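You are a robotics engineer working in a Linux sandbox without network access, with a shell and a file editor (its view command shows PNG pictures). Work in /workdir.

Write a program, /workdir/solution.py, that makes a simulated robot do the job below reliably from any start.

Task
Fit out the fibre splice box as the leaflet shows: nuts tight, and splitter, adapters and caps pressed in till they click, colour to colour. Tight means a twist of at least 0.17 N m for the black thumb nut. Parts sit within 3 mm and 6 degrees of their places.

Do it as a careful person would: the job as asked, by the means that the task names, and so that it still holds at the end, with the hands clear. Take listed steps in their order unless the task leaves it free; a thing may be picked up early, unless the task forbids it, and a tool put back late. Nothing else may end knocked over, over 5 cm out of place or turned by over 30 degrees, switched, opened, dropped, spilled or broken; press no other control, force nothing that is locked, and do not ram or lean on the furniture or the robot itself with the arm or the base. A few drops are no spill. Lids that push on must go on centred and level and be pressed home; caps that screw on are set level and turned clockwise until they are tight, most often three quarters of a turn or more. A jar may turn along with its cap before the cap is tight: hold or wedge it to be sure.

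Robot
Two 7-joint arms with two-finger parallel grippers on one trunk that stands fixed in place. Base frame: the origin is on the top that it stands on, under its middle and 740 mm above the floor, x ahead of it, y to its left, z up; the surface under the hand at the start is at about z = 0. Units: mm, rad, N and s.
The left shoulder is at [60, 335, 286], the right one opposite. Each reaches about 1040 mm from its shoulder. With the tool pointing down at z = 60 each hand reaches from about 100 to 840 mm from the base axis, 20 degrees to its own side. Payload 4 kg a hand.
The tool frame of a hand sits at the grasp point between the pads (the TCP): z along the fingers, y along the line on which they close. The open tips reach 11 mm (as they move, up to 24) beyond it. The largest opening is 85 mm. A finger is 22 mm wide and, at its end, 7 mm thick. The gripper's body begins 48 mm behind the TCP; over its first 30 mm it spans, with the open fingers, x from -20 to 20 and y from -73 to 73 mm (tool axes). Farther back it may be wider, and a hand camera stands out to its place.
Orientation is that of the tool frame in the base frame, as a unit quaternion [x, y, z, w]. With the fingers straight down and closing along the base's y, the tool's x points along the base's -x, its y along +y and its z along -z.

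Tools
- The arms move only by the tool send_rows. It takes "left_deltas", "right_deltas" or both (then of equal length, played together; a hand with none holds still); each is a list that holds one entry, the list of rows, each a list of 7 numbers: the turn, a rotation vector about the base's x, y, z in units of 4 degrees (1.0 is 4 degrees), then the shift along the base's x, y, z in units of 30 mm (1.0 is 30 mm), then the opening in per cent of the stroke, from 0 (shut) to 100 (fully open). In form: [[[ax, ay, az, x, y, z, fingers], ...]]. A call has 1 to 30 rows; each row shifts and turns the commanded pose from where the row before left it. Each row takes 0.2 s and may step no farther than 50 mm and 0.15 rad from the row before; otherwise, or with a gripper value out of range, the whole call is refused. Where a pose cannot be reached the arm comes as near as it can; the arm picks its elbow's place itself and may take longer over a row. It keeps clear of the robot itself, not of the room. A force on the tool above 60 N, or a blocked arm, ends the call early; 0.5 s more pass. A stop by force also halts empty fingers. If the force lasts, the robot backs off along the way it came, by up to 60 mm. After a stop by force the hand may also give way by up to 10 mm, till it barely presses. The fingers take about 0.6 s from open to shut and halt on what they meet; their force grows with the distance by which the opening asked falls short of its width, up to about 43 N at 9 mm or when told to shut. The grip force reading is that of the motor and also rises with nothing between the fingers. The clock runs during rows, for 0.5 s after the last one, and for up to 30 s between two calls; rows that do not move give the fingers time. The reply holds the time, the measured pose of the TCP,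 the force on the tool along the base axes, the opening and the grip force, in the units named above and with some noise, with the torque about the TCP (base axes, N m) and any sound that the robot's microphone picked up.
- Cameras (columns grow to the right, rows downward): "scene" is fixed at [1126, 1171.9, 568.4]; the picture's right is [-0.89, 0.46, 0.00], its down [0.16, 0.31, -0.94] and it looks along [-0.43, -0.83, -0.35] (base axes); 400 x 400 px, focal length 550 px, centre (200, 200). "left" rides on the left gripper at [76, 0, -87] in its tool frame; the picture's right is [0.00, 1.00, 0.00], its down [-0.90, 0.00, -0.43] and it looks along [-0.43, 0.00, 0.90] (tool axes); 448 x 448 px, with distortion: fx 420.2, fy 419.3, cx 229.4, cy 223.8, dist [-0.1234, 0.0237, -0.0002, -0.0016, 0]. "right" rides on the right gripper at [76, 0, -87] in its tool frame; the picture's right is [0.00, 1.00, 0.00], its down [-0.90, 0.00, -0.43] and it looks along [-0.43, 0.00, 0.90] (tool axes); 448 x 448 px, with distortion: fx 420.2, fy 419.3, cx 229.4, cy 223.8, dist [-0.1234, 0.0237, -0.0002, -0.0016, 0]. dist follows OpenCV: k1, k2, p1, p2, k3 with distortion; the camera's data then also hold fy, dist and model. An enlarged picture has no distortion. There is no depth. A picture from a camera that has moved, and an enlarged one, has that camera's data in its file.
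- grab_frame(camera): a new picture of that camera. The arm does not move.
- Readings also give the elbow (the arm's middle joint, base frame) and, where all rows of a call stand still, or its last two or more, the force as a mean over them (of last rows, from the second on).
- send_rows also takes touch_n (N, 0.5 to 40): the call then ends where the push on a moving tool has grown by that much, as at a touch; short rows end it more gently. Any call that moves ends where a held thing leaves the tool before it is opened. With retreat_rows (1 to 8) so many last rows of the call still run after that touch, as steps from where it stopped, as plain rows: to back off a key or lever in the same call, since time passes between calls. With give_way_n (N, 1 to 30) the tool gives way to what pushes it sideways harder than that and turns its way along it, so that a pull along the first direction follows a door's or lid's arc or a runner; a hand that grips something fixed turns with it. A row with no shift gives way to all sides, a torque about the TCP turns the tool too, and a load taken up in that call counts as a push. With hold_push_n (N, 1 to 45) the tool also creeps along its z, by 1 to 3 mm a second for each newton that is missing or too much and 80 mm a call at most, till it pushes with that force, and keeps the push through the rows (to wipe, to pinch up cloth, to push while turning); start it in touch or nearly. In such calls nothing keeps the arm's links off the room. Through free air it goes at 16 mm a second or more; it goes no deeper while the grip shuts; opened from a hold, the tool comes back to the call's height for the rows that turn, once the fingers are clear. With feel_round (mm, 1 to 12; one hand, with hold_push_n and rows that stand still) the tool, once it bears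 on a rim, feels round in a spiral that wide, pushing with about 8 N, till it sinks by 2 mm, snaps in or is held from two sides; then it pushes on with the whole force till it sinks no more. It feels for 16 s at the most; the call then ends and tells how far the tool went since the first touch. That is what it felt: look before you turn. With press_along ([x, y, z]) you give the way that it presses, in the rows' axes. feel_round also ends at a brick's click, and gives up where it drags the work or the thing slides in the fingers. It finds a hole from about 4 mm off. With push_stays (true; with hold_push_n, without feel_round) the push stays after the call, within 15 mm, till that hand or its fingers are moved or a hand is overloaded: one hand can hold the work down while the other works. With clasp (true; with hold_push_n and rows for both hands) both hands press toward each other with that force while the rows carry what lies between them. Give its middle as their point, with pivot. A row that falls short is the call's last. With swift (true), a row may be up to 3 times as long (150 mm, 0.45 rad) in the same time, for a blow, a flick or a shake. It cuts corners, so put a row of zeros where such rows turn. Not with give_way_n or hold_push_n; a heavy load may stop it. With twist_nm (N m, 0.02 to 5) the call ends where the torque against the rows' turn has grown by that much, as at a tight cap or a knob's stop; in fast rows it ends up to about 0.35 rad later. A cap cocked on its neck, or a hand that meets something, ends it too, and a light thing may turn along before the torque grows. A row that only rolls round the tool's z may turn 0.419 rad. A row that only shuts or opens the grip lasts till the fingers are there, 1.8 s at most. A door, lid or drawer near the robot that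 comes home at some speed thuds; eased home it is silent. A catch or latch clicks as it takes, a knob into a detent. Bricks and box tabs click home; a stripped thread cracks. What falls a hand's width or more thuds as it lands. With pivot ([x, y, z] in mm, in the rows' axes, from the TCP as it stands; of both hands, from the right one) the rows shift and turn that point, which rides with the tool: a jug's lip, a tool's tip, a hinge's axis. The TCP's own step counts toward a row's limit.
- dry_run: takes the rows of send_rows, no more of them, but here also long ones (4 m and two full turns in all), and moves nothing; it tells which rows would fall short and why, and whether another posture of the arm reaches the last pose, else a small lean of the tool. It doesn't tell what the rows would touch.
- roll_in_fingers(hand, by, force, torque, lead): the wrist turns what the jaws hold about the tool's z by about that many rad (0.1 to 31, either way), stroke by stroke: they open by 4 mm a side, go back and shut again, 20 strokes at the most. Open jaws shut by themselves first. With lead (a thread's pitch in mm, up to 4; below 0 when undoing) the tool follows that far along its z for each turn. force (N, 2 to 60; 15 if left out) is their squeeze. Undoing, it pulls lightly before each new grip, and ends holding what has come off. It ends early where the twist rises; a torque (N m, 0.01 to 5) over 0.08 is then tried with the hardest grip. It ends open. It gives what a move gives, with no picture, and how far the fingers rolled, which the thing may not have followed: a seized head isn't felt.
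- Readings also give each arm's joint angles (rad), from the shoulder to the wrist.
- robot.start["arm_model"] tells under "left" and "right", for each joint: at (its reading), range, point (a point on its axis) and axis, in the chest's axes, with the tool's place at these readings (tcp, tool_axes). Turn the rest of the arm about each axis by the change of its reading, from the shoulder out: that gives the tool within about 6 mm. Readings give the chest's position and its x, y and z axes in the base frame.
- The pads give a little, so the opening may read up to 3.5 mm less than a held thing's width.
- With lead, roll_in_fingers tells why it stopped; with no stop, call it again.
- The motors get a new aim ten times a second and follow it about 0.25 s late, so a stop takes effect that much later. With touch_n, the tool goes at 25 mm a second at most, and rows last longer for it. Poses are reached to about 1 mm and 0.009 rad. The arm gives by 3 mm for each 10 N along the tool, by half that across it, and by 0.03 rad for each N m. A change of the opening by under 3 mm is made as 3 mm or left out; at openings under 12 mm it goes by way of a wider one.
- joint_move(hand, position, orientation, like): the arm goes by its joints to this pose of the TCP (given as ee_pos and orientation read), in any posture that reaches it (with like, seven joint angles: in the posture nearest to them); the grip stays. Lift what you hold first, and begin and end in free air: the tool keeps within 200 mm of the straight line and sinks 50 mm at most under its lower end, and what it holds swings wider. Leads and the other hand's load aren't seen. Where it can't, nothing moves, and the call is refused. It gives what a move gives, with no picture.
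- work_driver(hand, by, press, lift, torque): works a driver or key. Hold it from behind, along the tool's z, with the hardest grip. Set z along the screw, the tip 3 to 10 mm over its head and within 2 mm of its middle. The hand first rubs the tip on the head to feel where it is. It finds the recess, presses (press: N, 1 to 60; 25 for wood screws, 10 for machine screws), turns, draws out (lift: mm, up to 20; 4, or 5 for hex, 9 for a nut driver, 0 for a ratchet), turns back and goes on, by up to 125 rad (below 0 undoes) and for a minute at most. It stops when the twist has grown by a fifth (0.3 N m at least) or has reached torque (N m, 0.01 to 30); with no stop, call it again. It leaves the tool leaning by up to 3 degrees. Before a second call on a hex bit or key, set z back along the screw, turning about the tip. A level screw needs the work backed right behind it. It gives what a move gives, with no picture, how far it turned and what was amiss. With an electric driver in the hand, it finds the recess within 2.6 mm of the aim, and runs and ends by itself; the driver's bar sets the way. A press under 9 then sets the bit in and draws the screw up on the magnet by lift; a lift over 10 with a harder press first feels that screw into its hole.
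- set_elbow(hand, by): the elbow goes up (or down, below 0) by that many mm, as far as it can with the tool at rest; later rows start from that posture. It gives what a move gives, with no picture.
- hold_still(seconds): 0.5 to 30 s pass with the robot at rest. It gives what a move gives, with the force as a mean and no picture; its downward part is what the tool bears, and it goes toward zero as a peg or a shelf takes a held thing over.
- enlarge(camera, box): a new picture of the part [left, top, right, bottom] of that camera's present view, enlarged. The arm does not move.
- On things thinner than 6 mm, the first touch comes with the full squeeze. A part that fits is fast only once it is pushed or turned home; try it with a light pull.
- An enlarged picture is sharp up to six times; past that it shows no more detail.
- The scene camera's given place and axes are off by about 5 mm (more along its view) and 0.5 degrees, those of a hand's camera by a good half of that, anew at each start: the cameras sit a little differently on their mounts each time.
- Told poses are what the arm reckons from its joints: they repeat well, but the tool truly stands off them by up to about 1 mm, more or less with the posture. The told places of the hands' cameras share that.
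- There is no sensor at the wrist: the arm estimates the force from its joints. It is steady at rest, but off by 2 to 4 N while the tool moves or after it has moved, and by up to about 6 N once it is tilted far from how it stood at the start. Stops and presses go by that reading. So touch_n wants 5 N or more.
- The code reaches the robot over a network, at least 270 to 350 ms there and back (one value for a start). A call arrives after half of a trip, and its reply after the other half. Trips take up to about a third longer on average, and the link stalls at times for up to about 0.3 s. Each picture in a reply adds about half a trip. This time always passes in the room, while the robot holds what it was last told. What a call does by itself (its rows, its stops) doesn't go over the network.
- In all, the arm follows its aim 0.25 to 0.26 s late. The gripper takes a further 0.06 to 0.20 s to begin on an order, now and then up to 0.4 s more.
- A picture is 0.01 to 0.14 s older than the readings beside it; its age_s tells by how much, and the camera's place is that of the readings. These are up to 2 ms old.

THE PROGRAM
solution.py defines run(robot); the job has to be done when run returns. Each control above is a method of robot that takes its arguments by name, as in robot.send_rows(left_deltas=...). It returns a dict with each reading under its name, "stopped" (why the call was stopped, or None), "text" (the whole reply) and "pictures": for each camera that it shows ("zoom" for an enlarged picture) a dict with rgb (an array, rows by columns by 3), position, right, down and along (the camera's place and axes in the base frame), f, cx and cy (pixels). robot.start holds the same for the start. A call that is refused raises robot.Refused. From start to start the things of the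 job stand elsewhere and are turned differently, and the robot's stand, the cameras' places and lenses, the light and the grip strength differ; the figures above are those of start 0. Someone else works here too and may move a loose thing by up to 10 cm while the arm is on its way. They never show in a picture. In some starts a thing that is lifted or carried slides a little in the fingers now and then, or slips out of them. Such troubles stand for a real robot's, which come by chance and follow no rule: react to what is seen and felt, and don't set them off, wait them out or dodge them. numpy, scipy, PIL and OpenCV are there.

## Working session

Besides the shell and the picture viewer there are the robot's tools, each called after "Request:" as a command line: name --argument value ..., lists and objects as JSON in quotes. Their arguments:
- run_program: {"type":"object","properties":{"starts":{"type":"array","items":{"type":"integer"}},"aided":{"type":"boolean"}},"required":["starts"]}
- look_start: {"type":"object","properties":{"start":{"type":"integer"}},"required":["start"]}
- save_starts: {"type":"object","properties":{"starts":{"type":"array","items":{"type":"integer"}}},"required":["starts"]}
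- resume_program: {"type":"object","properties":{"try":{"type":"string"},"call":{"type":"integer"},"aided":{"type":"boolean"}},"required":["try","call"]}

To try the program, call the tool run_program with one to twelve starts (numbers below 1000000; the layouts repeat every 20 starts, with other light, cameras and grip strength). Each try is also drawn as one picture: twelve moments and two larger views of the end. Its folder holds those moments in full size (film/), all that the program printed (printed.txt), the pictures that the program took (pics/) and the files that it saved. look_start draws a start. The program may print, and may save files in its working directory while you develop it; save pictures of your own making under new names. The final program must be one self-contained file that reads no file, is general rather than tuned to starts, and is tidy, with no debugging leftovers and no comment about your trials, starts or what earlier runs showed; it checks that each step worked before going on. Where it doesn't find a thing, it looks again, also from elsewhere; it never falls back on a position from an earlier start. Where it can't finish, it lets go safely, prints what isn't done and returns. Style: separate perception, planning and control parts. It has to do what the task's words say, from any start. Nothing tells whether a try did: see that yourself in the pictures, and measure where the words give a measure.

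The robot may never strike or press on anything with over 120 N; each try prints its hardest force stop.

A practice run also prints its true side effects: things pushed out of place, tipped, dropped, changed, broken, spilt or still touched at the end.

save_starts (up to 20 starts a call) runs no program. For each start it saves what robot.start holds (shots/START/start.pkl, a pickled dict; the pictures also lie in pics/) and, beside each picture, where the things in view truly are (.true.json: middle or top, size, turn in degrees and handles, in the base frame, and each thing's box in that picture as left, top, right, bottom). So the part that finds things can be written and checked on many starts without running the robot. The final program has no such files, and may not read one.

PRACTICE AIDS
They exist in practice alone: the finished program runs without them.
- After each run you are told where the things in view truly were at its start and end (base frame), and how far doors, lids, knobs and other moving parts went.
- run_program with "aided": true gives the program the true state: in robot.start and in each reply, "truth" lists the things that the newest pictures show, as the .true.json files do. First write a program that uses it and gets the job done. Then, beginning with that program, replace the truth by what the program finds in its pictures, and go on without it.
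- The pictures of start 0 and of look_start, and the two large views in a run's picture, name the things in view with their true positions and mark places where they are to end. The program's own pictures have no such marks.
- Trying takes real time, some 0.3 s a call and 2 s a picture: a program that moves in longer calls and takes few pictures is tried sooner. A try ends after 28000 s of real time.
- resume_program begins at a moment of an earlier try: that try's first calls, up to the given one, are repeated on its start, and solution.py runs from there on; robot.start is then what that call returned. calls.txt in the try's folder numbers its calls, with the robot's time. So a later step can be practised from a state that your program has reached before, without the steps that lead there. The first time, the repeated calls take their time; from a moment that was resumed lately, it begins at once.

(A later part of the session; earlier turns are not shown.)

Request:
run_program --starts '[271,272,273,274,275,276,277,278,279,280,281,282]'

```text
start 271: the program ran to its end; ended at 1512 s after 750 calls; force stops 0; side effects: none; picture: runs/048_start271/film.png
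truly, at the start (base frame, mm): splice box base middle [490.0, -70.0, 35.0], turned 90.0 degrees; cable grommet middle [522.0, 180.0, 13.0], turned 22.0 degrees; cable grommet middle [434.0, 373.0, 13.0], turned 62.0 degrees; slack fibre drum middle [677.0, 111.0, 13.0], turned -88.0 degrees; blue splice cassette middle [560.0, -363.0, 6.0], turned 92.0 degrees; orange splice cassette middle [480.0, -309.0, 6.0], turned 88.0 degrees; green splice cassette middle [641.0, -253.0, 6.0], turned 93.0 degrees; cassette cover middle [350.0, -326.0, 9.0], turned 8.0 degrees; blue bulkhead adapter middle [568.0, 233.0, 12.0], turned 25.0 degrees; blue sealing cap middle [336.0, 195.0, 9.0], turned 68.0 degrees; green bulkhead adapter middle [631.0, 206.0, 12.0], turned 9.0 degrees; green sealing cap middle [546.0, 347.0, 9.0], turned -107.0 degrees; red bulkhead adapter middle [669.0, 11.0, 12.0], turned 167.0 degrees; red sealing cap middle [345.0, 133.0, 9.0], turned -20.0 degrees; yellow bulkhead adapter middle [451.0, 290.0, 12.0], turned -74.0 degrees; yellow sealing cap middle [331.0, -112.0, 9.0], turned 60.0 degrees
truly, at the end (base frame, mm): splice box base middle [490.0, -70.0, 35.0], turned 90.0 degrees; cable grommet middle [510.0, -198.0, 19.0], turned 90.0 degrees; cable grommet middle [510.0, 58.0, 19.0], turned 90.0 degrees; slack fibre drum middle [502.0, -130.0, 19.0], turned 165.0 degrees; blue splice cassette middle [438.0, -69.0, 26.0], turned 90.0 degrees; orange splice cassette middle [437.0, -69.0, 38.0], turned 90.0 degrees; green splice cassette middle [438.0, -69.0, 50.0], turned 90.0 degrees; cassette cover middle [438.0, -69.0, 65.0], turned 90.0 degrees; blue bulkhead adapter middle [554.0, -142.0, 32.0], turned -165.0 degrees; blue sealing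 cap middle [554.0, -142.0, 47.0], turned 43.0 degrees; green bulkhead adapter middle [554.0, -94.0, 32.0], turned -150.0 degrees; green sealing cap middle [554.0, -94.0, 47.0], turned 129.0 degrees; red bulkhead adapter middle [554.0, -46.0, 32.0], turned -150.0 degrees; red sealing cap middle [554.0, -46.0, 47.0], turned -40.0 degrees; yellow bulkhead adapter middle [554.0, 2.0, 32.0], turned -150.0 degrees; yellow sealing cap middle [554.0, 2.0, 47.0], turned 80.0 degrees
Trying again: the green cap did not come between the fingers.
The splice box is fitted out.

start 272: the program ran to its end; ended at 1581 s after 784 calls; force stops 0; side effects: none; picture: runs/048_start272/film.png
truly, at the start (base frame, mm): splice box base middle [484.0, -84.0, 35.0], turned 90.0 degrees; cable grommet middle [459.0, 273.0, 13.0], turned 100.0 degrees; cable grommet middle [566.0, 368.0, 13.0], turned -43.0 degrees; slack fibre drum middle [644.0, 25.0, 13.0], turned 28.0 degrees; blue splice cassette middle [556.0, -355.0, 6.0], turned 92.0 degrees; orange splice cassette middle [434.0, -369.0, 6.0], turned 96.0 degrees; green splice cassette middle [646.0, -302.0, 6.0], turned 88.0 degrees; cassette cover middle [254.0, -292.0, 9.0], turned -86.0 degrees; blue bulkhead adapter middle [568.0, 277.0, 12.0], turned -115.0 degrees; blue sealing cap middle [334.0, -148.0, 9.0], turned -28.0 degrees; green bulkhead adapter middle [293.0, 246.0, 12.0], turned -119.0 degrees; green sealing cap middle [361.0, 193.0, 9.0], turned -157.0 degrees; red bulkhead adapter middle [336.0, -3.0, 12.0], turned 32.0 degrees; red sealing cap middle [657.0, 191.0, 9.0], turned 30.0 degrees; yellow bulkhead adapter middle [636.0, -48.0, 12.0], turned -65.0 degrees; yellow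 sealing cap middle [597.0, 165.0, 9.0], turned 36.0 degrees
truly, at the end (base frame, mm): splice box base middle [484.0, -84.0, 35.0], turned 90.0 degrees; cable grommet middle [505.0, -212.0, 19.0], turned 90.0 degrees; cable grommet middle [503.0, 44.0, 19.0], turned -90.0 degrees; slack fibre drum middle [496.0, -144.0, 19.0], turned 69.0 degrees; blue splice cassette middle [432.0, -84.0, 26.0], turned 90.0 degrees; orange splice cassette middle [432.0, -84.0, 38.0], turned 91.0 degrees; green splice cassette middle [432.0, -84.0, 50.0], turned 91.0 degrees; cassette cover middle [432.0, -85.0, 65.0], turned -90.0 degrees; blue bulkhead adapter middle [548.0, -156.0, 32.0], turned -164.0 degrees; blue sealing cap middle [548.0, -156.0, 47.0], turned -42.0 degrees; green bulkhead adapter middle [548.0, -108.0, 32.0], turned -150.0 degrees; green sealing cap middle [548.0, -108.0, 47.0], turned -149.0 degrees; red bulkhead adapter middle [548.0, -60.0, 32.0], turned 135.0 degrees; red sealing cap middle [548.0, -60.0, 47.0], turned 28.0 degrees; yellow bulkhead adapter middle [547.0, -12.0, 31.0], turned 150.0 degrees; yellow sealing cap middle [547.0, -12.0, 47.0], turned 91.0 degrees
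The splice box is fitted out.

start 273: the program ran to its end; ended at 1597 s after 785 calls; force stops 0; side effects: none; picture: runs/048_start273/film.png
truly, at the start (base frame, mm): splice box base middle [509.0, 73.0, 35.0], turned 90.0 degrees; cable grommet middle [294.0, 345.0, 13.0], turned -63.0 degrees; cable grommet middle [612.0, 365.0, 13.0], turned 162.0 degrees; slack fibre drum middle [660.0, 76.0, 13.0], turned 35.0 degrees; blue splice cassette middle [555.0, -201.0, 6.0], turned 85.0 degrees; orange splice cassette middle [460.0, -221.0, 6.0], turned 100.0 degrees; green splice cassette middle [645.0, -212.0, 6.0], turned 89.0 degrees; cassette cover middle [352.0, -150.0, 9.0], turned 83.0 degrees; blue bulkhead adapter middle [650.0, 165.0, 12.0], turned -46.0 degrees; blue sealing cap middle [292.0, 421.0, 9.0], turned -72.0 degrees; green bulkhead adapter middle [588.0, 429.0, 12.0], turned 59.0 degrees; green sealing cap middle [466.0, 380.0, 9.0], turned 173.0 degrees; red bulkhead adapter middle [403.0, 361.0, 12.0], turned 36.0 degrees; red sealing cap middle [503.0, 337.0, 9.0], turned 14.0 degrees; yellow bulkhead adapter middle [370.0, 3.0, 12.0], turned 160.0 degrees; yellow sealing cap middle [569.0, 364.0, 9.0], turned -68.0 degrees
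truly, at the end (base frame, mm): splice box base middle [509.0, 74.0, 35.0], turned 89.0 degrees; cable grommet middle [531.0, 201.0, 19.0], turned -91.0 degrees; cable grommet middle [527.0, -55.0, 19.0], turned -91.0 degrees; slack fibre drum middle [520.0, 14.0, 19.0], turned 138.0 degrees; blue splice cassette middle [457.0, 75.0, 26.0], turned -91.0 degrees; orange splice cassette middle [457.0, 75.0, 38.0], turned 89.0 degrees; green splice cassette middle [456.0, 74.0, 50.0], turned 89.0 degrees; cassette cover middle [456.0, 74.0, 65.0], turned 89.0 degrees; blue bulkhead adapter middle [572.0, 1.0, 32.0], turned -150.0 degrees; blue sealing cap middle [572.0, 1.0, 47.0], turned -120.0 degrees; green bulkhead adapter middle [572.0, 49.0, 32.0], turned -135.0 degrees; green sealing cap middle [572.0, 49.0, 47.0], turned 176.0 degrees; red bulkhead adapter middle [573.0, 97.0, 32.0], turned -137.0 degrees; red sealing cap middle [573.0, 97.0, 47.0], turned 9.0 degrees; yellow bulkhead adapter middle [573.0, 145.0, 32.0], turned -31.0 degrees; yellow sealing cap middle [573.0, 145.0, 47.0], turned -51.0 degrees
Trying again: the blue cassette did not come between the fingers.
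Trying again: the splitter has slid in the fingers.
The splice box is fitted out.

start 274: the program ran to its end; ended at 1449 s after 718 calls; force stops 0; side effects: none; picture: runs/048_start274/film.png
truly, at the start (base frame, mm): splice box base middle [489.0, -42.0, 35.0], turned 96.0 degrees; cable grommet middle [291.0, 177.0, 13.0], turned 169.0 degrees; cable grommet middle [416.0, 279.0, 13.0], turned -140.0 degrees; slack fibre drum middle [650.0, -6.0, 13.0], turned -131.0 degrees; blue splice cassette middle [547.0, -275.0, 6.0], turned 90.0 degrees; orange splice cassette middle [426.0, -296.0, 6.0], turned 95.0 degrees; green splice cassette middle [629.0, -317.0, 6.0], turned 85.0 degrees; cassette cover middle [268.0, -322.0, 9.0], turned 3.0 degrees; blue bulkhead adapter middle [339.0, 106.0, 12.0], turned -45.0 degrees; blue sealing cap middle [516.0, 371.0, 9.0], turned -101.0 degrees; green bulkhead adapter middle [650.0, 127.0, 12.0], turned 29.0 degrees; green sealing cap middle [324.0, 312.0, 9.0], turned 20.0 degrees; red bulkhead adapter middle [399.0, 334.0, 12.0], turned 139.0 degrees; red sealing cap middle [580.0, 126.0, 9.0], turned 72.0 degrees; yellow bulkhead adapter middle [311.0, -76.0, 12.0], turned -101.0 degrees; yellow sealing cap middle [357.0, 182.0, 9.0], turned -121.0 degrees
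truly, at the end (base frame, mm): splice box base middle [489.0, -42.0, 35.0], turned 96.0 degrees; cable grommet middle [497.0, 88.0, 19.0], turned -84.0 degrees; slack fibre drum middle [508.0, -100.0, 19.0], turned -174.0 degrees; blue splice cassette middle [438.0, -46.0, 26.0], turned 96.0 degrees; orange splice cassette middle [438.0, -46.0, 38.0], turned 96.0 degrees; green splice cassette middle [437.0, -46.0, 50.0], turned 96.0 degrees; cassette cover middle [438.0, -47.0, 65.0], turned 96.0 degrees; blue bulkhead adapter middle [560.0, -107.0, 32.0], turned -159.0 degrees; blue sealing cap middle [560.0, -107.0, 47.0], turned -76.0 degrees; green bulkhead adapter middle [555.0, -59.0, 32.0], turned -145.0 degrees; green sealing cap middle [556.0, -59.0, 47.0], turned 13.0 degrees; red bulkhead adapter middle [551.0, -11.0, 32.0], turned -144.0 degrees; red sealing cap middle [551.0, -11.0, 47.0], turned 12.0 degrees; yellow bulkhead adapter middle [546.0, 36.0, 32.0], turned -143.0 degrees; yellow sealing cap middle [546.0, 36.0, 47.0], turned -117.0 degrees; splitter module middle [497.0, -1.0, 16.0], turned 96.0 degrees
The splice box is fitted out.

start 275: the program ran to its end; ended at 1669 s after 827 calls; force stops 0; side effects: none; picture: runs/048_start275/film.png
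truly, at the start (base frame, mm): splice box base middle [480.0, 12.0, 35.0], turned 88.0 degrees; cable grommet middle [559.0, 466.0, 13.0], turned 69.0 degrees; cable grommet middle [304.0, 184.0, 13.0], turned -43.0 degrees; slack fibre drum middle [644.0, 93.0, 13.0], turned 146.0 degrees; blue splice cassette middle [557.0, -254.0, 6.0], turned 94.0 degrees; orange splice cassette middle [447.0, -272.0, 6.0], turned 78.0 degrees; green splice cassette middle [645.0, -233.0, 6.0], turned 81.0 degrees; cassette cover middle [287.0, -269.0, 9.0], turned -17.0 degrees; blue bulkhead adapter middle [325.0, -9.0, 12.0], turned -171.0 degrees; blue sealing cap middle [352.0, 163.0, 9.0], turned -110.0 degrees; green bulkhead adapter middle [559.0, 295.0, 12.0], turned -3.0 degrees; green sealing cap middle [677.0, 266.0, 9.0], turned -175.0 degrees; red bulkhead adapter middle [341.0, 451.0, 12.0], turned -174.0 degrees; red sealing cap middle [376.0, 333.0, 9.0], turned 52.0 degrees; yellow bulkhead adapter middle [670.0, 25.0, 12.0], turned 50.0 degrees; yellow sealing cap middle [494.0, 332.0, 9.0], turned 41.0 degrees
truly, at the end (base frame, mm): splice box base middle [480.0, 11.0, 35.0], turned 88.0 degrees; cable grommet middle [505.0, 138.0, 19.0], turned 88.0 degrees; slack fibre drum middle [490.0, -49.0, 19.0], turned -112.0 degrees; blue splice cassette middle [429.0, 14.0, 26.0], turned 88.0 degrees; orange splice cassette middle [428.0, 14.0, 38.0], turned 88.0 degrees; green splice cassette middle [428.0, 14.0, 50.0], turned 88.0 degrees; cassette cover middle [429.0, 14.0, 65.0], turned 88.0 degrees; blue sealing cap middle [541.0, -63.0, 47.0], turned -126.0 degrees; green bulkhead adapter middle [543.0, -15.0, 32.0], turned -152.0 degrees; green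 sealing cap middle [543.0, -15.0, 47.0], turned -143.0 degrees; red bulkhead adapter middle [545.0, 33.0, 32.0], turned -138.0 degrees; red sealing cap middle [545.0, 33.0, 47.0], turned 42.0 degrees; yellow bulkhead adapter middle [547.0, 81.0, 32.0], turned -137.0 degrees; yellow sealing cap middle [547.0, 81.0, 47.0], turned 42.0 degrees; splitter module middle [494.0, 51.0, 16.0], turned 88.0 degrees; black thumb nut middle [426.0, -51.0, 67.0], turned -164.0 degrees
Trying again: the orange cassette has slid in the fingers.
Trying again: the cover left the fingers.
Trying again: the green adapter is not where it was.
The splice box is fitted out.

start 276: the program ran to its end; ended at 1568 s after 809 calls; force stops 1, the hardest at 60 N; side effects: none; picture: runs/048_start276/film.png
truly, at the start (base frame, mm): splice box base middle [471.0, -32.0, 35.0], turned 91.0 degrees; cable grommet middle [597.0, 253.0, 13.0], turned -3.0 degrees; cable grommet middle [323.0, 182.0, 13.0], turned -116.0 degrees; slack fibre drum middle [657.0, -103.0, 13.0], turned 7.0 degrees; blue splice cassette middle [546.0, -257.0, 6.0], turned 87.0 degrees; orange splice cassette middle [432.0, -271.0, 6.0], turned 73.0 degrees; green splice cassette middle [625.0, -227.0, 6.0], turned 88.0 degrees; cassette cover middle [284.0, -345.0, 9.0], turned 105.0 degrees; blue bulkhead adapter middle [610.0, 85.0, 12.0], turned -65.0 degrees; blue sealing cap middle [613.0, -23.0, 9.0], turned 45.0 degrees; green bulkhead adapter middle [345.0, 195.0, 12.0], turned 96.0 degrees; green sealing cap middle [403.0, 252.0, 9.0], turned 171.0 degrees; red bulkhead adapter middle [320.0, 59.0, 12.0], turned 23.0 degrees; red sealing cap middle [421.0, 351.0, 9.0],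 turned 125.0 degrees; yellow bulkhead adapter middle [596.0, 414.0, 12.0], turned -95.0 degrees; yellow sealing cap middle [326.0, 107.0, 9.0], turned 79.0 degrees
truly, at the end (base frame, mm): splice box base middle [470.0, -32.0, 35.0], turned 92.0 degrees; cable grommet middle [494.0, -160.0, 19.0], turned 91.0 degrees; cable grommet middle [487.0, 96.0, 19.0], turned -89.0 degrees; slack fibre drum middle [484.0, -92.0, 19.0], turned -57.0 degrees; blue splice cassette middle [418.0, -33.0, 26.0], turned 92.0 degrees; orange splice cassette middle [419.0, -33.0, 38.0], turned 92.0 degrees; green splice cassette middle [418.0, -33.0, 50.0], turned 92.0 degrees; cassette cover middle [419.0, -34.0, 65.0], turned 92.0 degrees; blue bulkhead adapter middle [536.0, -103.0, 32.0], turned -148.0 degrees; blue sealing cap middle [536.0, -103.0, 47.0], turned 31.0 degrees; green bulkhead adapter middle [535.0, -55.0, 32.0], turned 90.0 degrees; green sealing cap middle [535.0, -55.0, 47.0], turned 179.0 degrees; red bulkhead adapter middle [534.0, -7.0, 32.0], turned 47.0 degrees; red sealing cap middle [534.0, -7.0, 47.0], turned 151.0 degrees; yellow bulkhead adapter middle [533.0, 41.0, 32.0], turned 80.0 degrees; yellow sealing cap middle [533.0, 41.0, 47.0], turned 59.0 degrees
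Trying again: the drum did not come between the fingers.
Trying again: the yellow adapter left the fingers.
The splice box is fitted out.

start 277: the program ran to its end; ended at 1485 s after 719 calls; force stops 0; side effects: none; picture: runs/048_start277/film.png
truly, at the start (base frame, mm): splice box base middle [490.0, -20.0, 35.0], turned 90.0 degrees; cable grommet middle [578.0, 368.0, 13.0], turned -30.0 degrees; cable grommet middle [273.0, 229.0, 13.0], turned 159.0 degrees; slack fibre drum middle [636.0, -92.0, 13.0], turned -33.0 degrees; blue splice cassette middle [556.0, -273.0, 6.0], turned 87.0 degrees; orange splice cassette middle [454.0, -267.0, 6.0], turned 94.0 degrees; green splice cassette middle [657.0, -314.0, 6.0], turned 85.0 degrees; cassette cover middle [323.0, -361.0, 9.0], turned -156.0 degrees; blue bulkhead adapter middle [393.0, 283.0, 12.0], turned -86.0 degrees; blue sealing cap middle [653.0, 273.0, 9.0], turned 108.0 degrees; green bulkhead adapter middle [637.0, -11.0, 12.0], turned -1.0 degrees; green sealing cap middle [474.0, 230.0, 9.0], turned 142.0 degrees; red bulkhead adapter middle [656.0, 75.0, 12.0], turned -163.0 degrees; red sealing cap middle [352.0, 110.0, 9.0], turned 85.0 degrees; yellow bulkhead adapter middle [655.0, 177.0, 12.0], turned 54.0 degrees; yellow sealing cap middle [643.0, 30.0, 9.0], turned 89.0 degrees
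truly, at the end (base frame, mm): splice box base middle [490.0, -20.0, 35.0], turned 90.0 degrees; cable grommet middle [510.0, 108.0, 19.0], turned -90.0 degrees; cable grommet middle [509.0, -148.0, 19.0], turned 90.0 degrees; slack fibre drum middle [502.0, -80.0, 19.0], turned 74.0 degrees; blue splice cassette middle [438.0, -19.0, 26.0], turned 90.0 degrees; orange splice cassette middle [438.0, -19.0, 38.0], turned 90.0 degrees; green splice cassette middle [438.0, -20.0, 50.0], turned 90.0 degrees; cassette cover middle [438.0, -20.0, 65.0], turned -90.0 degrees; blue bulkhead adapter middle [554.0, -92.0, 32.0], turned -150.0 degrees; blue sealing cap middle [554.0, -92.0, 47.0], turned 114.0 degrees; green bulkhead adapter middle [554.0, -44.0, 32.0], turned 150.0 degrees; green sealing cap middle [554.0, -44.0, 47.0], turned 171.0 degrees; red bulkhead adapter middle [554.0, 4.0, 32.0], turned -60.0 degrees; red sealing cap middle [554.0, 4.0, 47.0], turned 95.0 degrees; yellow bulkhead adapter middle [554.0, 52.0, 32.0], turned -135.0 degrees; yellow sealing cap middle [554.0, 52.0, 47.0], turned 90.0 degrees
The splice box is fitted out.

start 278: the program ran to its end; ended at 1517 s after 755 calls; force stops 0; side effects: none; picture: runs/048_start278/film.png
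truly, at the start (base frame, mm): splice box base middle [477.0, -83.0, 35.0], turned 82.0 degrees; cable grommet middle [359.0, 349.0, 13.0], turned 29.0 degrees; cable grommet middle [547.0, 238.0, 13.0], turned -37.0 degrees; slack fibre drum middle [670.0, -200.0, 13.0], turned -95.0 degrees; blue splice cassette middle [541.0, -331.0, 6.0], turned 92.0 degrees; orange splice cassette middle [441.0, -356.0, 6.0], turned 96.0 degrees; green splice cassette middle [622.0, -348.0, 6.0], turned 91.0 degrees; cassette cover middle [234.0, -343.0, 9.0], turned -171.0 degrees; blue bulkhead adapter middle [326.0, 94.0, 12.0], turned -163.0 degrees; blue sealing cap middle [337.0, 247.0, 9.0], turned -75.0 degrees; green bulkhead adapter middle [629.0, -56.0, 12.0], turned 23.0 degrees; green sealing cap middle [593.0, 271.0, 9.0], turned -153.0 degrees; red bulkhead adapter middle [318.0, -68.0, 12.0], turned -24.0 degrees; red sealing cap middle [330.0, 171.0, 9.0], turned 131.0 degrees; yellow bulkhead adapter middle [657.0, -126.0, 12.0], turned -44.0 degrees; yellow sealing cap middle [614.0, 182.0, 9.0], turned -3.0 degrees
truly, at the end (base frame, mm): splice box base middle [477.0, -83.0, 35.0], turned 82.0 degrees; cable grommet middle [515.0, 40.0, 19.0], turned 82.0 degrees; cable grommet middle [479.0, -213.0, 19.0], turned 82.0 degrees; slack fibre drum middle [481.0, -144.0, 19.0], turned -142.0 degrees; blue splice cassette middle [425.0, -75.0, 26.0], turned 82.0 degrees; orange splice cassette middle [425.0, -76.0, 38.0], turned 82.0 degrees; green splice cassette middle [426.0, -76.0, 50.0], turned 82.0 degrees; cassette cover middle [426.0, -76.0, 65.0], turned -98.0 degrees; blue sealing cap middle [531.0, -164.0, 47.0], turned 179.0 degrees; green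 bulkhead adapter middle [537.0, -116.0, 32.0], turned 142.0 degrees; green sealing cap middle [537.0, -116.0, 47.0], turned -80.0 degrees; red bulkhead adapter middle [544.0, -69.0, 32.0], turned -158.0 degrees; red sealing cap middle [544.0, -69.0, 47.0], turned 95.0 degrees; yellow bulkhead adapter middle [551.0, -21.0, 32.0], turned 142.0 degrees; yellow sealing cap middle [551.0, -21.0, 47.0], turned 22.0 degrees; splitter module middle [495.0, -45.0, 16.0], turned 82.0 degrees
Trying again: the green cassette did not come between the fingers.
The splice box is fitted out.

start 279: the program ran to its end; ended at 1541 s after 758 calls; force stops 0; side effects: none; picture: runs/048_start279/film.png
truly, at the start (base frame, mm): splice box base middle [403.0, -78.0, 35.0], turned 45.0 degrees; cable grommet middle [780.0, 17.0, 13.0], turned 149.0 degrees; cable grommet middle [766.0, 189.0, 13.0], turned -104.0 degrees; slack fibre drum middle [457.0, -239.0, 13.0], turned 25.0 degrees; blue splice cassette middle [272.0, -301.0, 6.0], turned 41.0 degrees; orange splice cassette middle [172.0, -230.0, 6.0], turned 79.0 degrees; green splice cassette middle [308.0, -393.0, 6.0], turned 56.0 degrees; cassette cover middle [68.0, -128.0, 9.0], turned -114.0 degrees; blue bulkhead adapter middle [279.0, 7.0, 12.0], turned -147.0 degrees; blue sealing cap middle [669.0, 227.0, 9.0], turned 127.0 degrees; green bulkhead adapter middle [733.0, 73.0, 12.0], turned 110.0 degrees; green sealing cap middle [603.0, -119.0, 9.0], turned -103.0 degrees; red bulkhead adapter middle [634.0, 62.0, 12.0], turned 146.0 degrees; red sealing cap middle [596.0, 109.0, 9.0], turned -132.0 degrees; yellow bulkhead adapter middle [220.0, -53.0, 12.0], turned -45.0 degrees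; yellow sealing cap middle [344.0, 86.0, 9.0], turned 12.0 degrees
truly, at the end (base frame, mm): splice box base middle [403.0, -77.0, 35.0], turned 45.0 degrees; cable grommet middle [326.0, -182.0, 19.0], turned -135.0 degrees; cable grommet middle [507.0, -1.0, 19.0], turned -135.0 degrees; slack fibre drum middle [368.0, -128.0, 19.0], turned -66.0 degrees; blue splice cassette middle [367.0, -40.0, 26.0], turned 45.0 degrees; orange splice cassette middle [366.0, -41.0, 38.0], turned 45.0 degrees; green splice cassette middle [366.0, -40.0, 50.0], turned 45.0 degrees; cassette cover middle [366.0, -41.0, 65.0], turned -135.0 degrees; blue bulkhead adapter middle [397.0, -174.0, 32.0], turned 120.0 degrees; blue sealing cap middle [397.0, -174.0, 47.0], turned 123.0 degrees; green bulkhead adapter middle [431.0, -140.0, 32.0], turned 120.0 degrees; green sealing cap middle [431.0, -140.0, 47.0], turned -137.0 degrees; red bulkhead adapter middle [465.0, -106.0, 32.0], turned -150.0 degrees; red sealing cap middle [465.0, -106.0, 47.0], turned -114.0 degrees; yellow bulkhead adapter middle [499.0, -72.0, 32.0], turned -150.0 degrees; yellow sealing cap middle [499.0, -72.0, 47.0], turned 2.0 degrees
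The splice box is fitted out.

start 280: the program ran to its end; ended at 1423 s after 732 calls; force stops 0; side effects: none; picture: runs/048_start280/film.png
truly, at the start (base frame, mm): splice box base middle [490.0, -20.0, 35.0], turned 90.0 degrees; cable grommet middle [373.0, 197.0, 13.0], turned 169.0 degrees; cable grommet middle [431.0, 420.0, 13.0], turned 7.0 degrees; slack fibre drum middle [653.0, -170.0, 13.0], turned -154.0 degrees; blue splice cassette middle [517.0, -301.0, 6.0], turned 111.0 degrees; orange splice cassette middle [343.0, -122.0, 6.0], turned 99.0 degrees; green splice cassette middle [626.0, -324.0, 6.0], turned 85.0 degrees; cassette cover middle [360.0, -374.0, 9.0], turned -25.0 degrees; blue bulkhead adapter middle [622.0, 415.0, 12.0], turned 14.0 degrees; blue sealing cap middle [506.0, 360.0, 9.0], turned -39.0 degrees; green bulkhead adapter middle [686.0, 60.0, 12.0], turned 21.0 degrees; green sealing cap middle [433.0, 307.0, 9.0], turned -123.0 degrees; red bulkhead adapter middle [628.0, 73.0, 12.0], turned -105.0 degrees; red sealing cap middle [630.0, -44.0, 9.0], turned -126.0 degrees; yellow bulkhead adapter middle [336.0, 95.0, 12.0], turned -22.0 degrees; yellow sealing cap middle [600.0, 240.0, 9.0], turned 81.0 degrees
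truly, at the end (base frame, mm): splice box base middle [490.0, -20.0, 35.0], turned 90.0 degrees; cable grommet middle [510.0, -148.0, 19.0], turned 90.0 degrees; cable grommet middle [509.0, 108.0, 19.0], turned 90.0 degrees; slack fibre drum middle [502.0, -80.0, 19.0], turned 158.0 degrees; blue splice cassette middle [438.0, -19.0, 26.0], turned 90.0 degrees; orange splice cassette middle [438.0, -21.0, 38.0], turned 90.0 degrees; green splice cassette middle [439.0, -20.0, 50.0], turned 90.0 degrees; cassette cover middle [438.0, -20.0, 65.0], turned 90.0 degrees; blue bulkhead adapter middle [554.0, -92.0, 32.0], turned -150.0 degrees; blue sealing cap middle [554.0, -92.0, 47.0], turned -32.0 degrees; green bulkhead adapter middle [554.0, -44.0, 32.0], turned -150.0 degrees; green sealing cap middle [554.0, -44.0, 47.0], turned -102.0 degrees; red bulkhead adapter middle [554.0, 4.0, 32.0], turned -150.0 degrees; red sealing cap middle [554.0, 4.0, 47.0], turned -150.0 degrees; yellow bulkhead adapter middle [554.0, 52.0, 32.0], turned -135.0 degrees; yellow sealing cap middle [554.0, 52.0, 47.0], turned 110.0 degrees
The splice box is fitted out.

start 281: the program ran to its end; ended at 1597 s after 772 calls; force stops 0; side effects: none; picture: runs/048_start281/film.png
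truly, at the start (base frame, mm): splice box base middle [441.0, -70.0, 35.0], turned 3.0 degrees; cable grommet middle [519.0, 246.0, 13.0], turned 15.0 degrees; cable grommet middle [428.0, 87.0, 13.0], turned 9.0 degrees; slack fibre drum middle [622.0, -82.0, 13.0], turned 45.0 degrees; blue splice cassette middle [539.0, -317.0, 6.0], turned 95.0 degrees; orange splice cassette middle [446.0, -309.0, 6.0], turned -89.0 degrees; green splice cassette middle [630.0, -304.0, 6.0], turned 85.0 degrees; cassette cover middle [257.0, -344.0, 9.0], turned 76.0 degrees; blue bulkhead adapter middle [254.0, 324.0, 12.0], turned -30.0 degrees; blue sealing cap middle [699.0, -25.0, 9.0], turned -83.0 degrees; green bulkhead adapter middle [411.0, 351.0, 12.0], turned 103.0 degrees; green sealing cap middle [375.0, 258.0, 9.0], turned 123.0 degrees; red bulkhead adapter middle [494.0, 407.0, 12.0], turned 104.0 degrees; red sealing cap middle [345.0, 135.0, 9.0], turned -103.0 degrees; yellow bulkhead adapter middle [622.0, 123.0, 12.0], turned -118.0 degrees; yellow sealing cap middle [576.0, 244.0, 9.0], turned -112.0 degrees
truly, at the end (base frame, mm): splice box base middle [440.0, -70.0, 35.0], turned 3.0 degrees; cable grommet middle [569.0, -83.0, 19.0], turned -177.0 degrees; cable grommet middle [314.0, -97.0, 19.0], turned 3.0 degrees; blue splice cassette middle [438.0, -18.0, 26.0], turned 3.0 degrees; orange splice cassette middle [438.0, -18.0, 38.0], turned -177.0 degrees; green splice cassette middle [438.0, -18.0, 50.0], turned 3.0 degrees; cassette cover middle [438.0, -19.0, 65.0], turned -177.0 degrees; blue bulkhead adapter middle [372.0, -138.0, 32.0], turned 124.0 degrees; blue sealing cap middle [372.0, -138.0, 47.0], turned -62.0 degrees; green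 bulkhead adapter middle [419.0, -136.0, 32.0], turned -147.0 degrees; green sealing cap middle [419.0, -136.0, 47.0], turned 113.0 degrees; red bulkhead adapter middle [467.0, -133.0, 32.0], turned -147.0 degrees; red sealing cap middle [467.0, -133.0, 47.0], turned -128.0 degrees; yellow bulkhead adapter middle [515.0, -130.0, 32.0], turned -117.0 degrees; yellow sealing cap middle [515.0, -130.0, 47.0], turned -92.0 degrees; splitter module middle [481.0, -80.0, 16.0], turned -177.0 degrees
Trying again: the yellow adapter left the fingers.
The splice box is fitted out.

start 282: the program ran to its end; ended at 1513 s after 764 calls; force stops 0; side effects: none; picture: runs/048_start282/film.png
truly, at the start (base frame, mm): splice box base middle [403.0, -78.0, 35.0], turned 45.0 degrees; cable grommet middle [563.0, 141.0, 13.0], turned -137.0 degrees; cable grommet middle [487.0, 174.0, 13.0], turned -153.0 degrees; slack fibre drum middle [440.0, -276.0, 13.0], turned 100.0 degrees; blue splice cassette middle [265.0, -302.0, 6.0], turned 43.0 degrees; orange splice cassette middle [180.0, -244.0, 6.0], turned 46.0 degrees; green splice cassette middle [339.0, -368.0, 6.0], turned 48.0 degrees; cassette cover middle [13.0, -138.0, 9.0], turned 47.0 degrees; blue bulkhead adapter middle [334.0, 68.0, 12.0], turned -33.0 degrees; blue sealing cap middle [611.0, -81.0, 9.0], turned 153.0 degrees; green bulkhead adapter middle [580.0, -127.0, 12.0], turned 179.0 degrees; green sealing cap middle [290.0, 13.0, 9.0], turned 161.0 degrees; red bulkhead adapter middle [215.0, -28.0, 12.0], turned -157.0 degrees; red sealing cap middle [423.0, 154.0, 9.0], turned 100.0 degrees; yellow bulkhead adapter middle [498.0, -187.0, 12.0], turned 160.0 degrees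; yellow sealing cap middle [645.0, 280.0, 9.0], turned -65.0 degrees
truly, at the end (base frame, mm): splice box base middle [403.0, -77.0, 35.0], turned 45.0 degrees; cable grommet middle [508.0, -1.0, 19.0], turned -135.0 degrees; cable grommet middle [327.0, -182.0, 19.0], turned -135.0 degrees; slack fibre drum middle [369.0, -128.0, 19.0], turned 146.0 degrees; blue splice cassette middle [367.0, -39.0, 26.0], turned 45.0 degrees; orange splice cassette middle [366.0, -41.0, 38.0], turned -135.0 degrees; green splice cassette middle [367.0, -40.0, 50.0], turned 45.0 degrees; cassette cover middle [367.0, -41.0, 65.0], turned 45.0 degrees; blue bulkhead adapter middle [397.0, -173.0, 32.0], turned -150.0 degrees; blue sealing cap middle [397.0, -173.0, 47.0], turned 113.0 degrees; green bulkhead adapter middle [431.0, -139.0, 32.0], turned 135.0 degrees; green sealing cap middle [431.0, -139.0, 47.0], turned 161.0 degrees; red bulkhead adapter middle [465.0, -106.0, 32.0], turned -150.0 degrees; red sealing cap middle [465.0, -106.0, 47.0], turned 127.0 degrees; yellow bulkhead adapter middle [499.0, -72.0, 32.0], turned 135.0 degrees; yellow sealing cap middle [499.0, -72.0, 47.0], turned -66.0 degrees
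The splice box is fitted out.
```

```bash
cd /workdir && md5sum solution.py && wc -l solution.py && ls -d runs/048* && ls runs/048_start274 && ls runs/048_start274/pics | tail -5 && ls runs/048_start274/film
```

```text
65ce232350ce69023daf93033ce96e2d  solution.py
2237 solution.py
runs/048_start271
runs/048_start272
runs/048_start273
runs/048_start274
runs/048_start275
runs/048_start276
runs/048_start277
runs/048_start278
runs/048_start279
runs/048_start280
runs/048_start281
runs/048_start282
calls.txt
film
film.png
pics
printed.txt
solution.py
750_zoom.png
751_zoom.json
751_zoom.png
762_zoom.json
762_zoom.png
00_0s.png
01_24s.png
02_66s.png
03_89s.png
04_165s.png
05_208s.png
06_302s.png
07_506s.png
08_817s.png
09_1013s.png
10_1315s.png
11_1449s.png
```

```bash
cd /workdir && for s in 274 275 278 281; do echo == $s; tail -15 runs/048_start$s/printed.txt; ls runs/048_start$s/pics | grep png | tail -3; done; grep -n -i -E "open\(|truth|pickle|imwrite|\.save\(|start [0-9]|trial|debug" solution.py | head
```

```text
== 274
The splice box is fitted out.
750_zoom.png
751_zoom.png
762_zoom.png
== 275
Trying again: the orange cassette has slid in the fingers.
Trying again: the cover left the fingers.
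Trying again: the green adapter is not where it was.
The splice box is fitted out.
865_zoom.png
866_zoom.png
876_zoom.png
== 278
Trying again: the green cassette did not come between the fingers.
The splice box is fitted out.
788_zoom.png
789_zoom.png
800_zoom.png
== 281
Trying again: the yellow adapter left the fingers.
The splice box is fitted out.
808_zoom.png
809_zoom.png
821_zoom.png
359:# A reading above GLARE may in truth be higher still. The hue is then in doubt, and the amount of blue has to tell.
```

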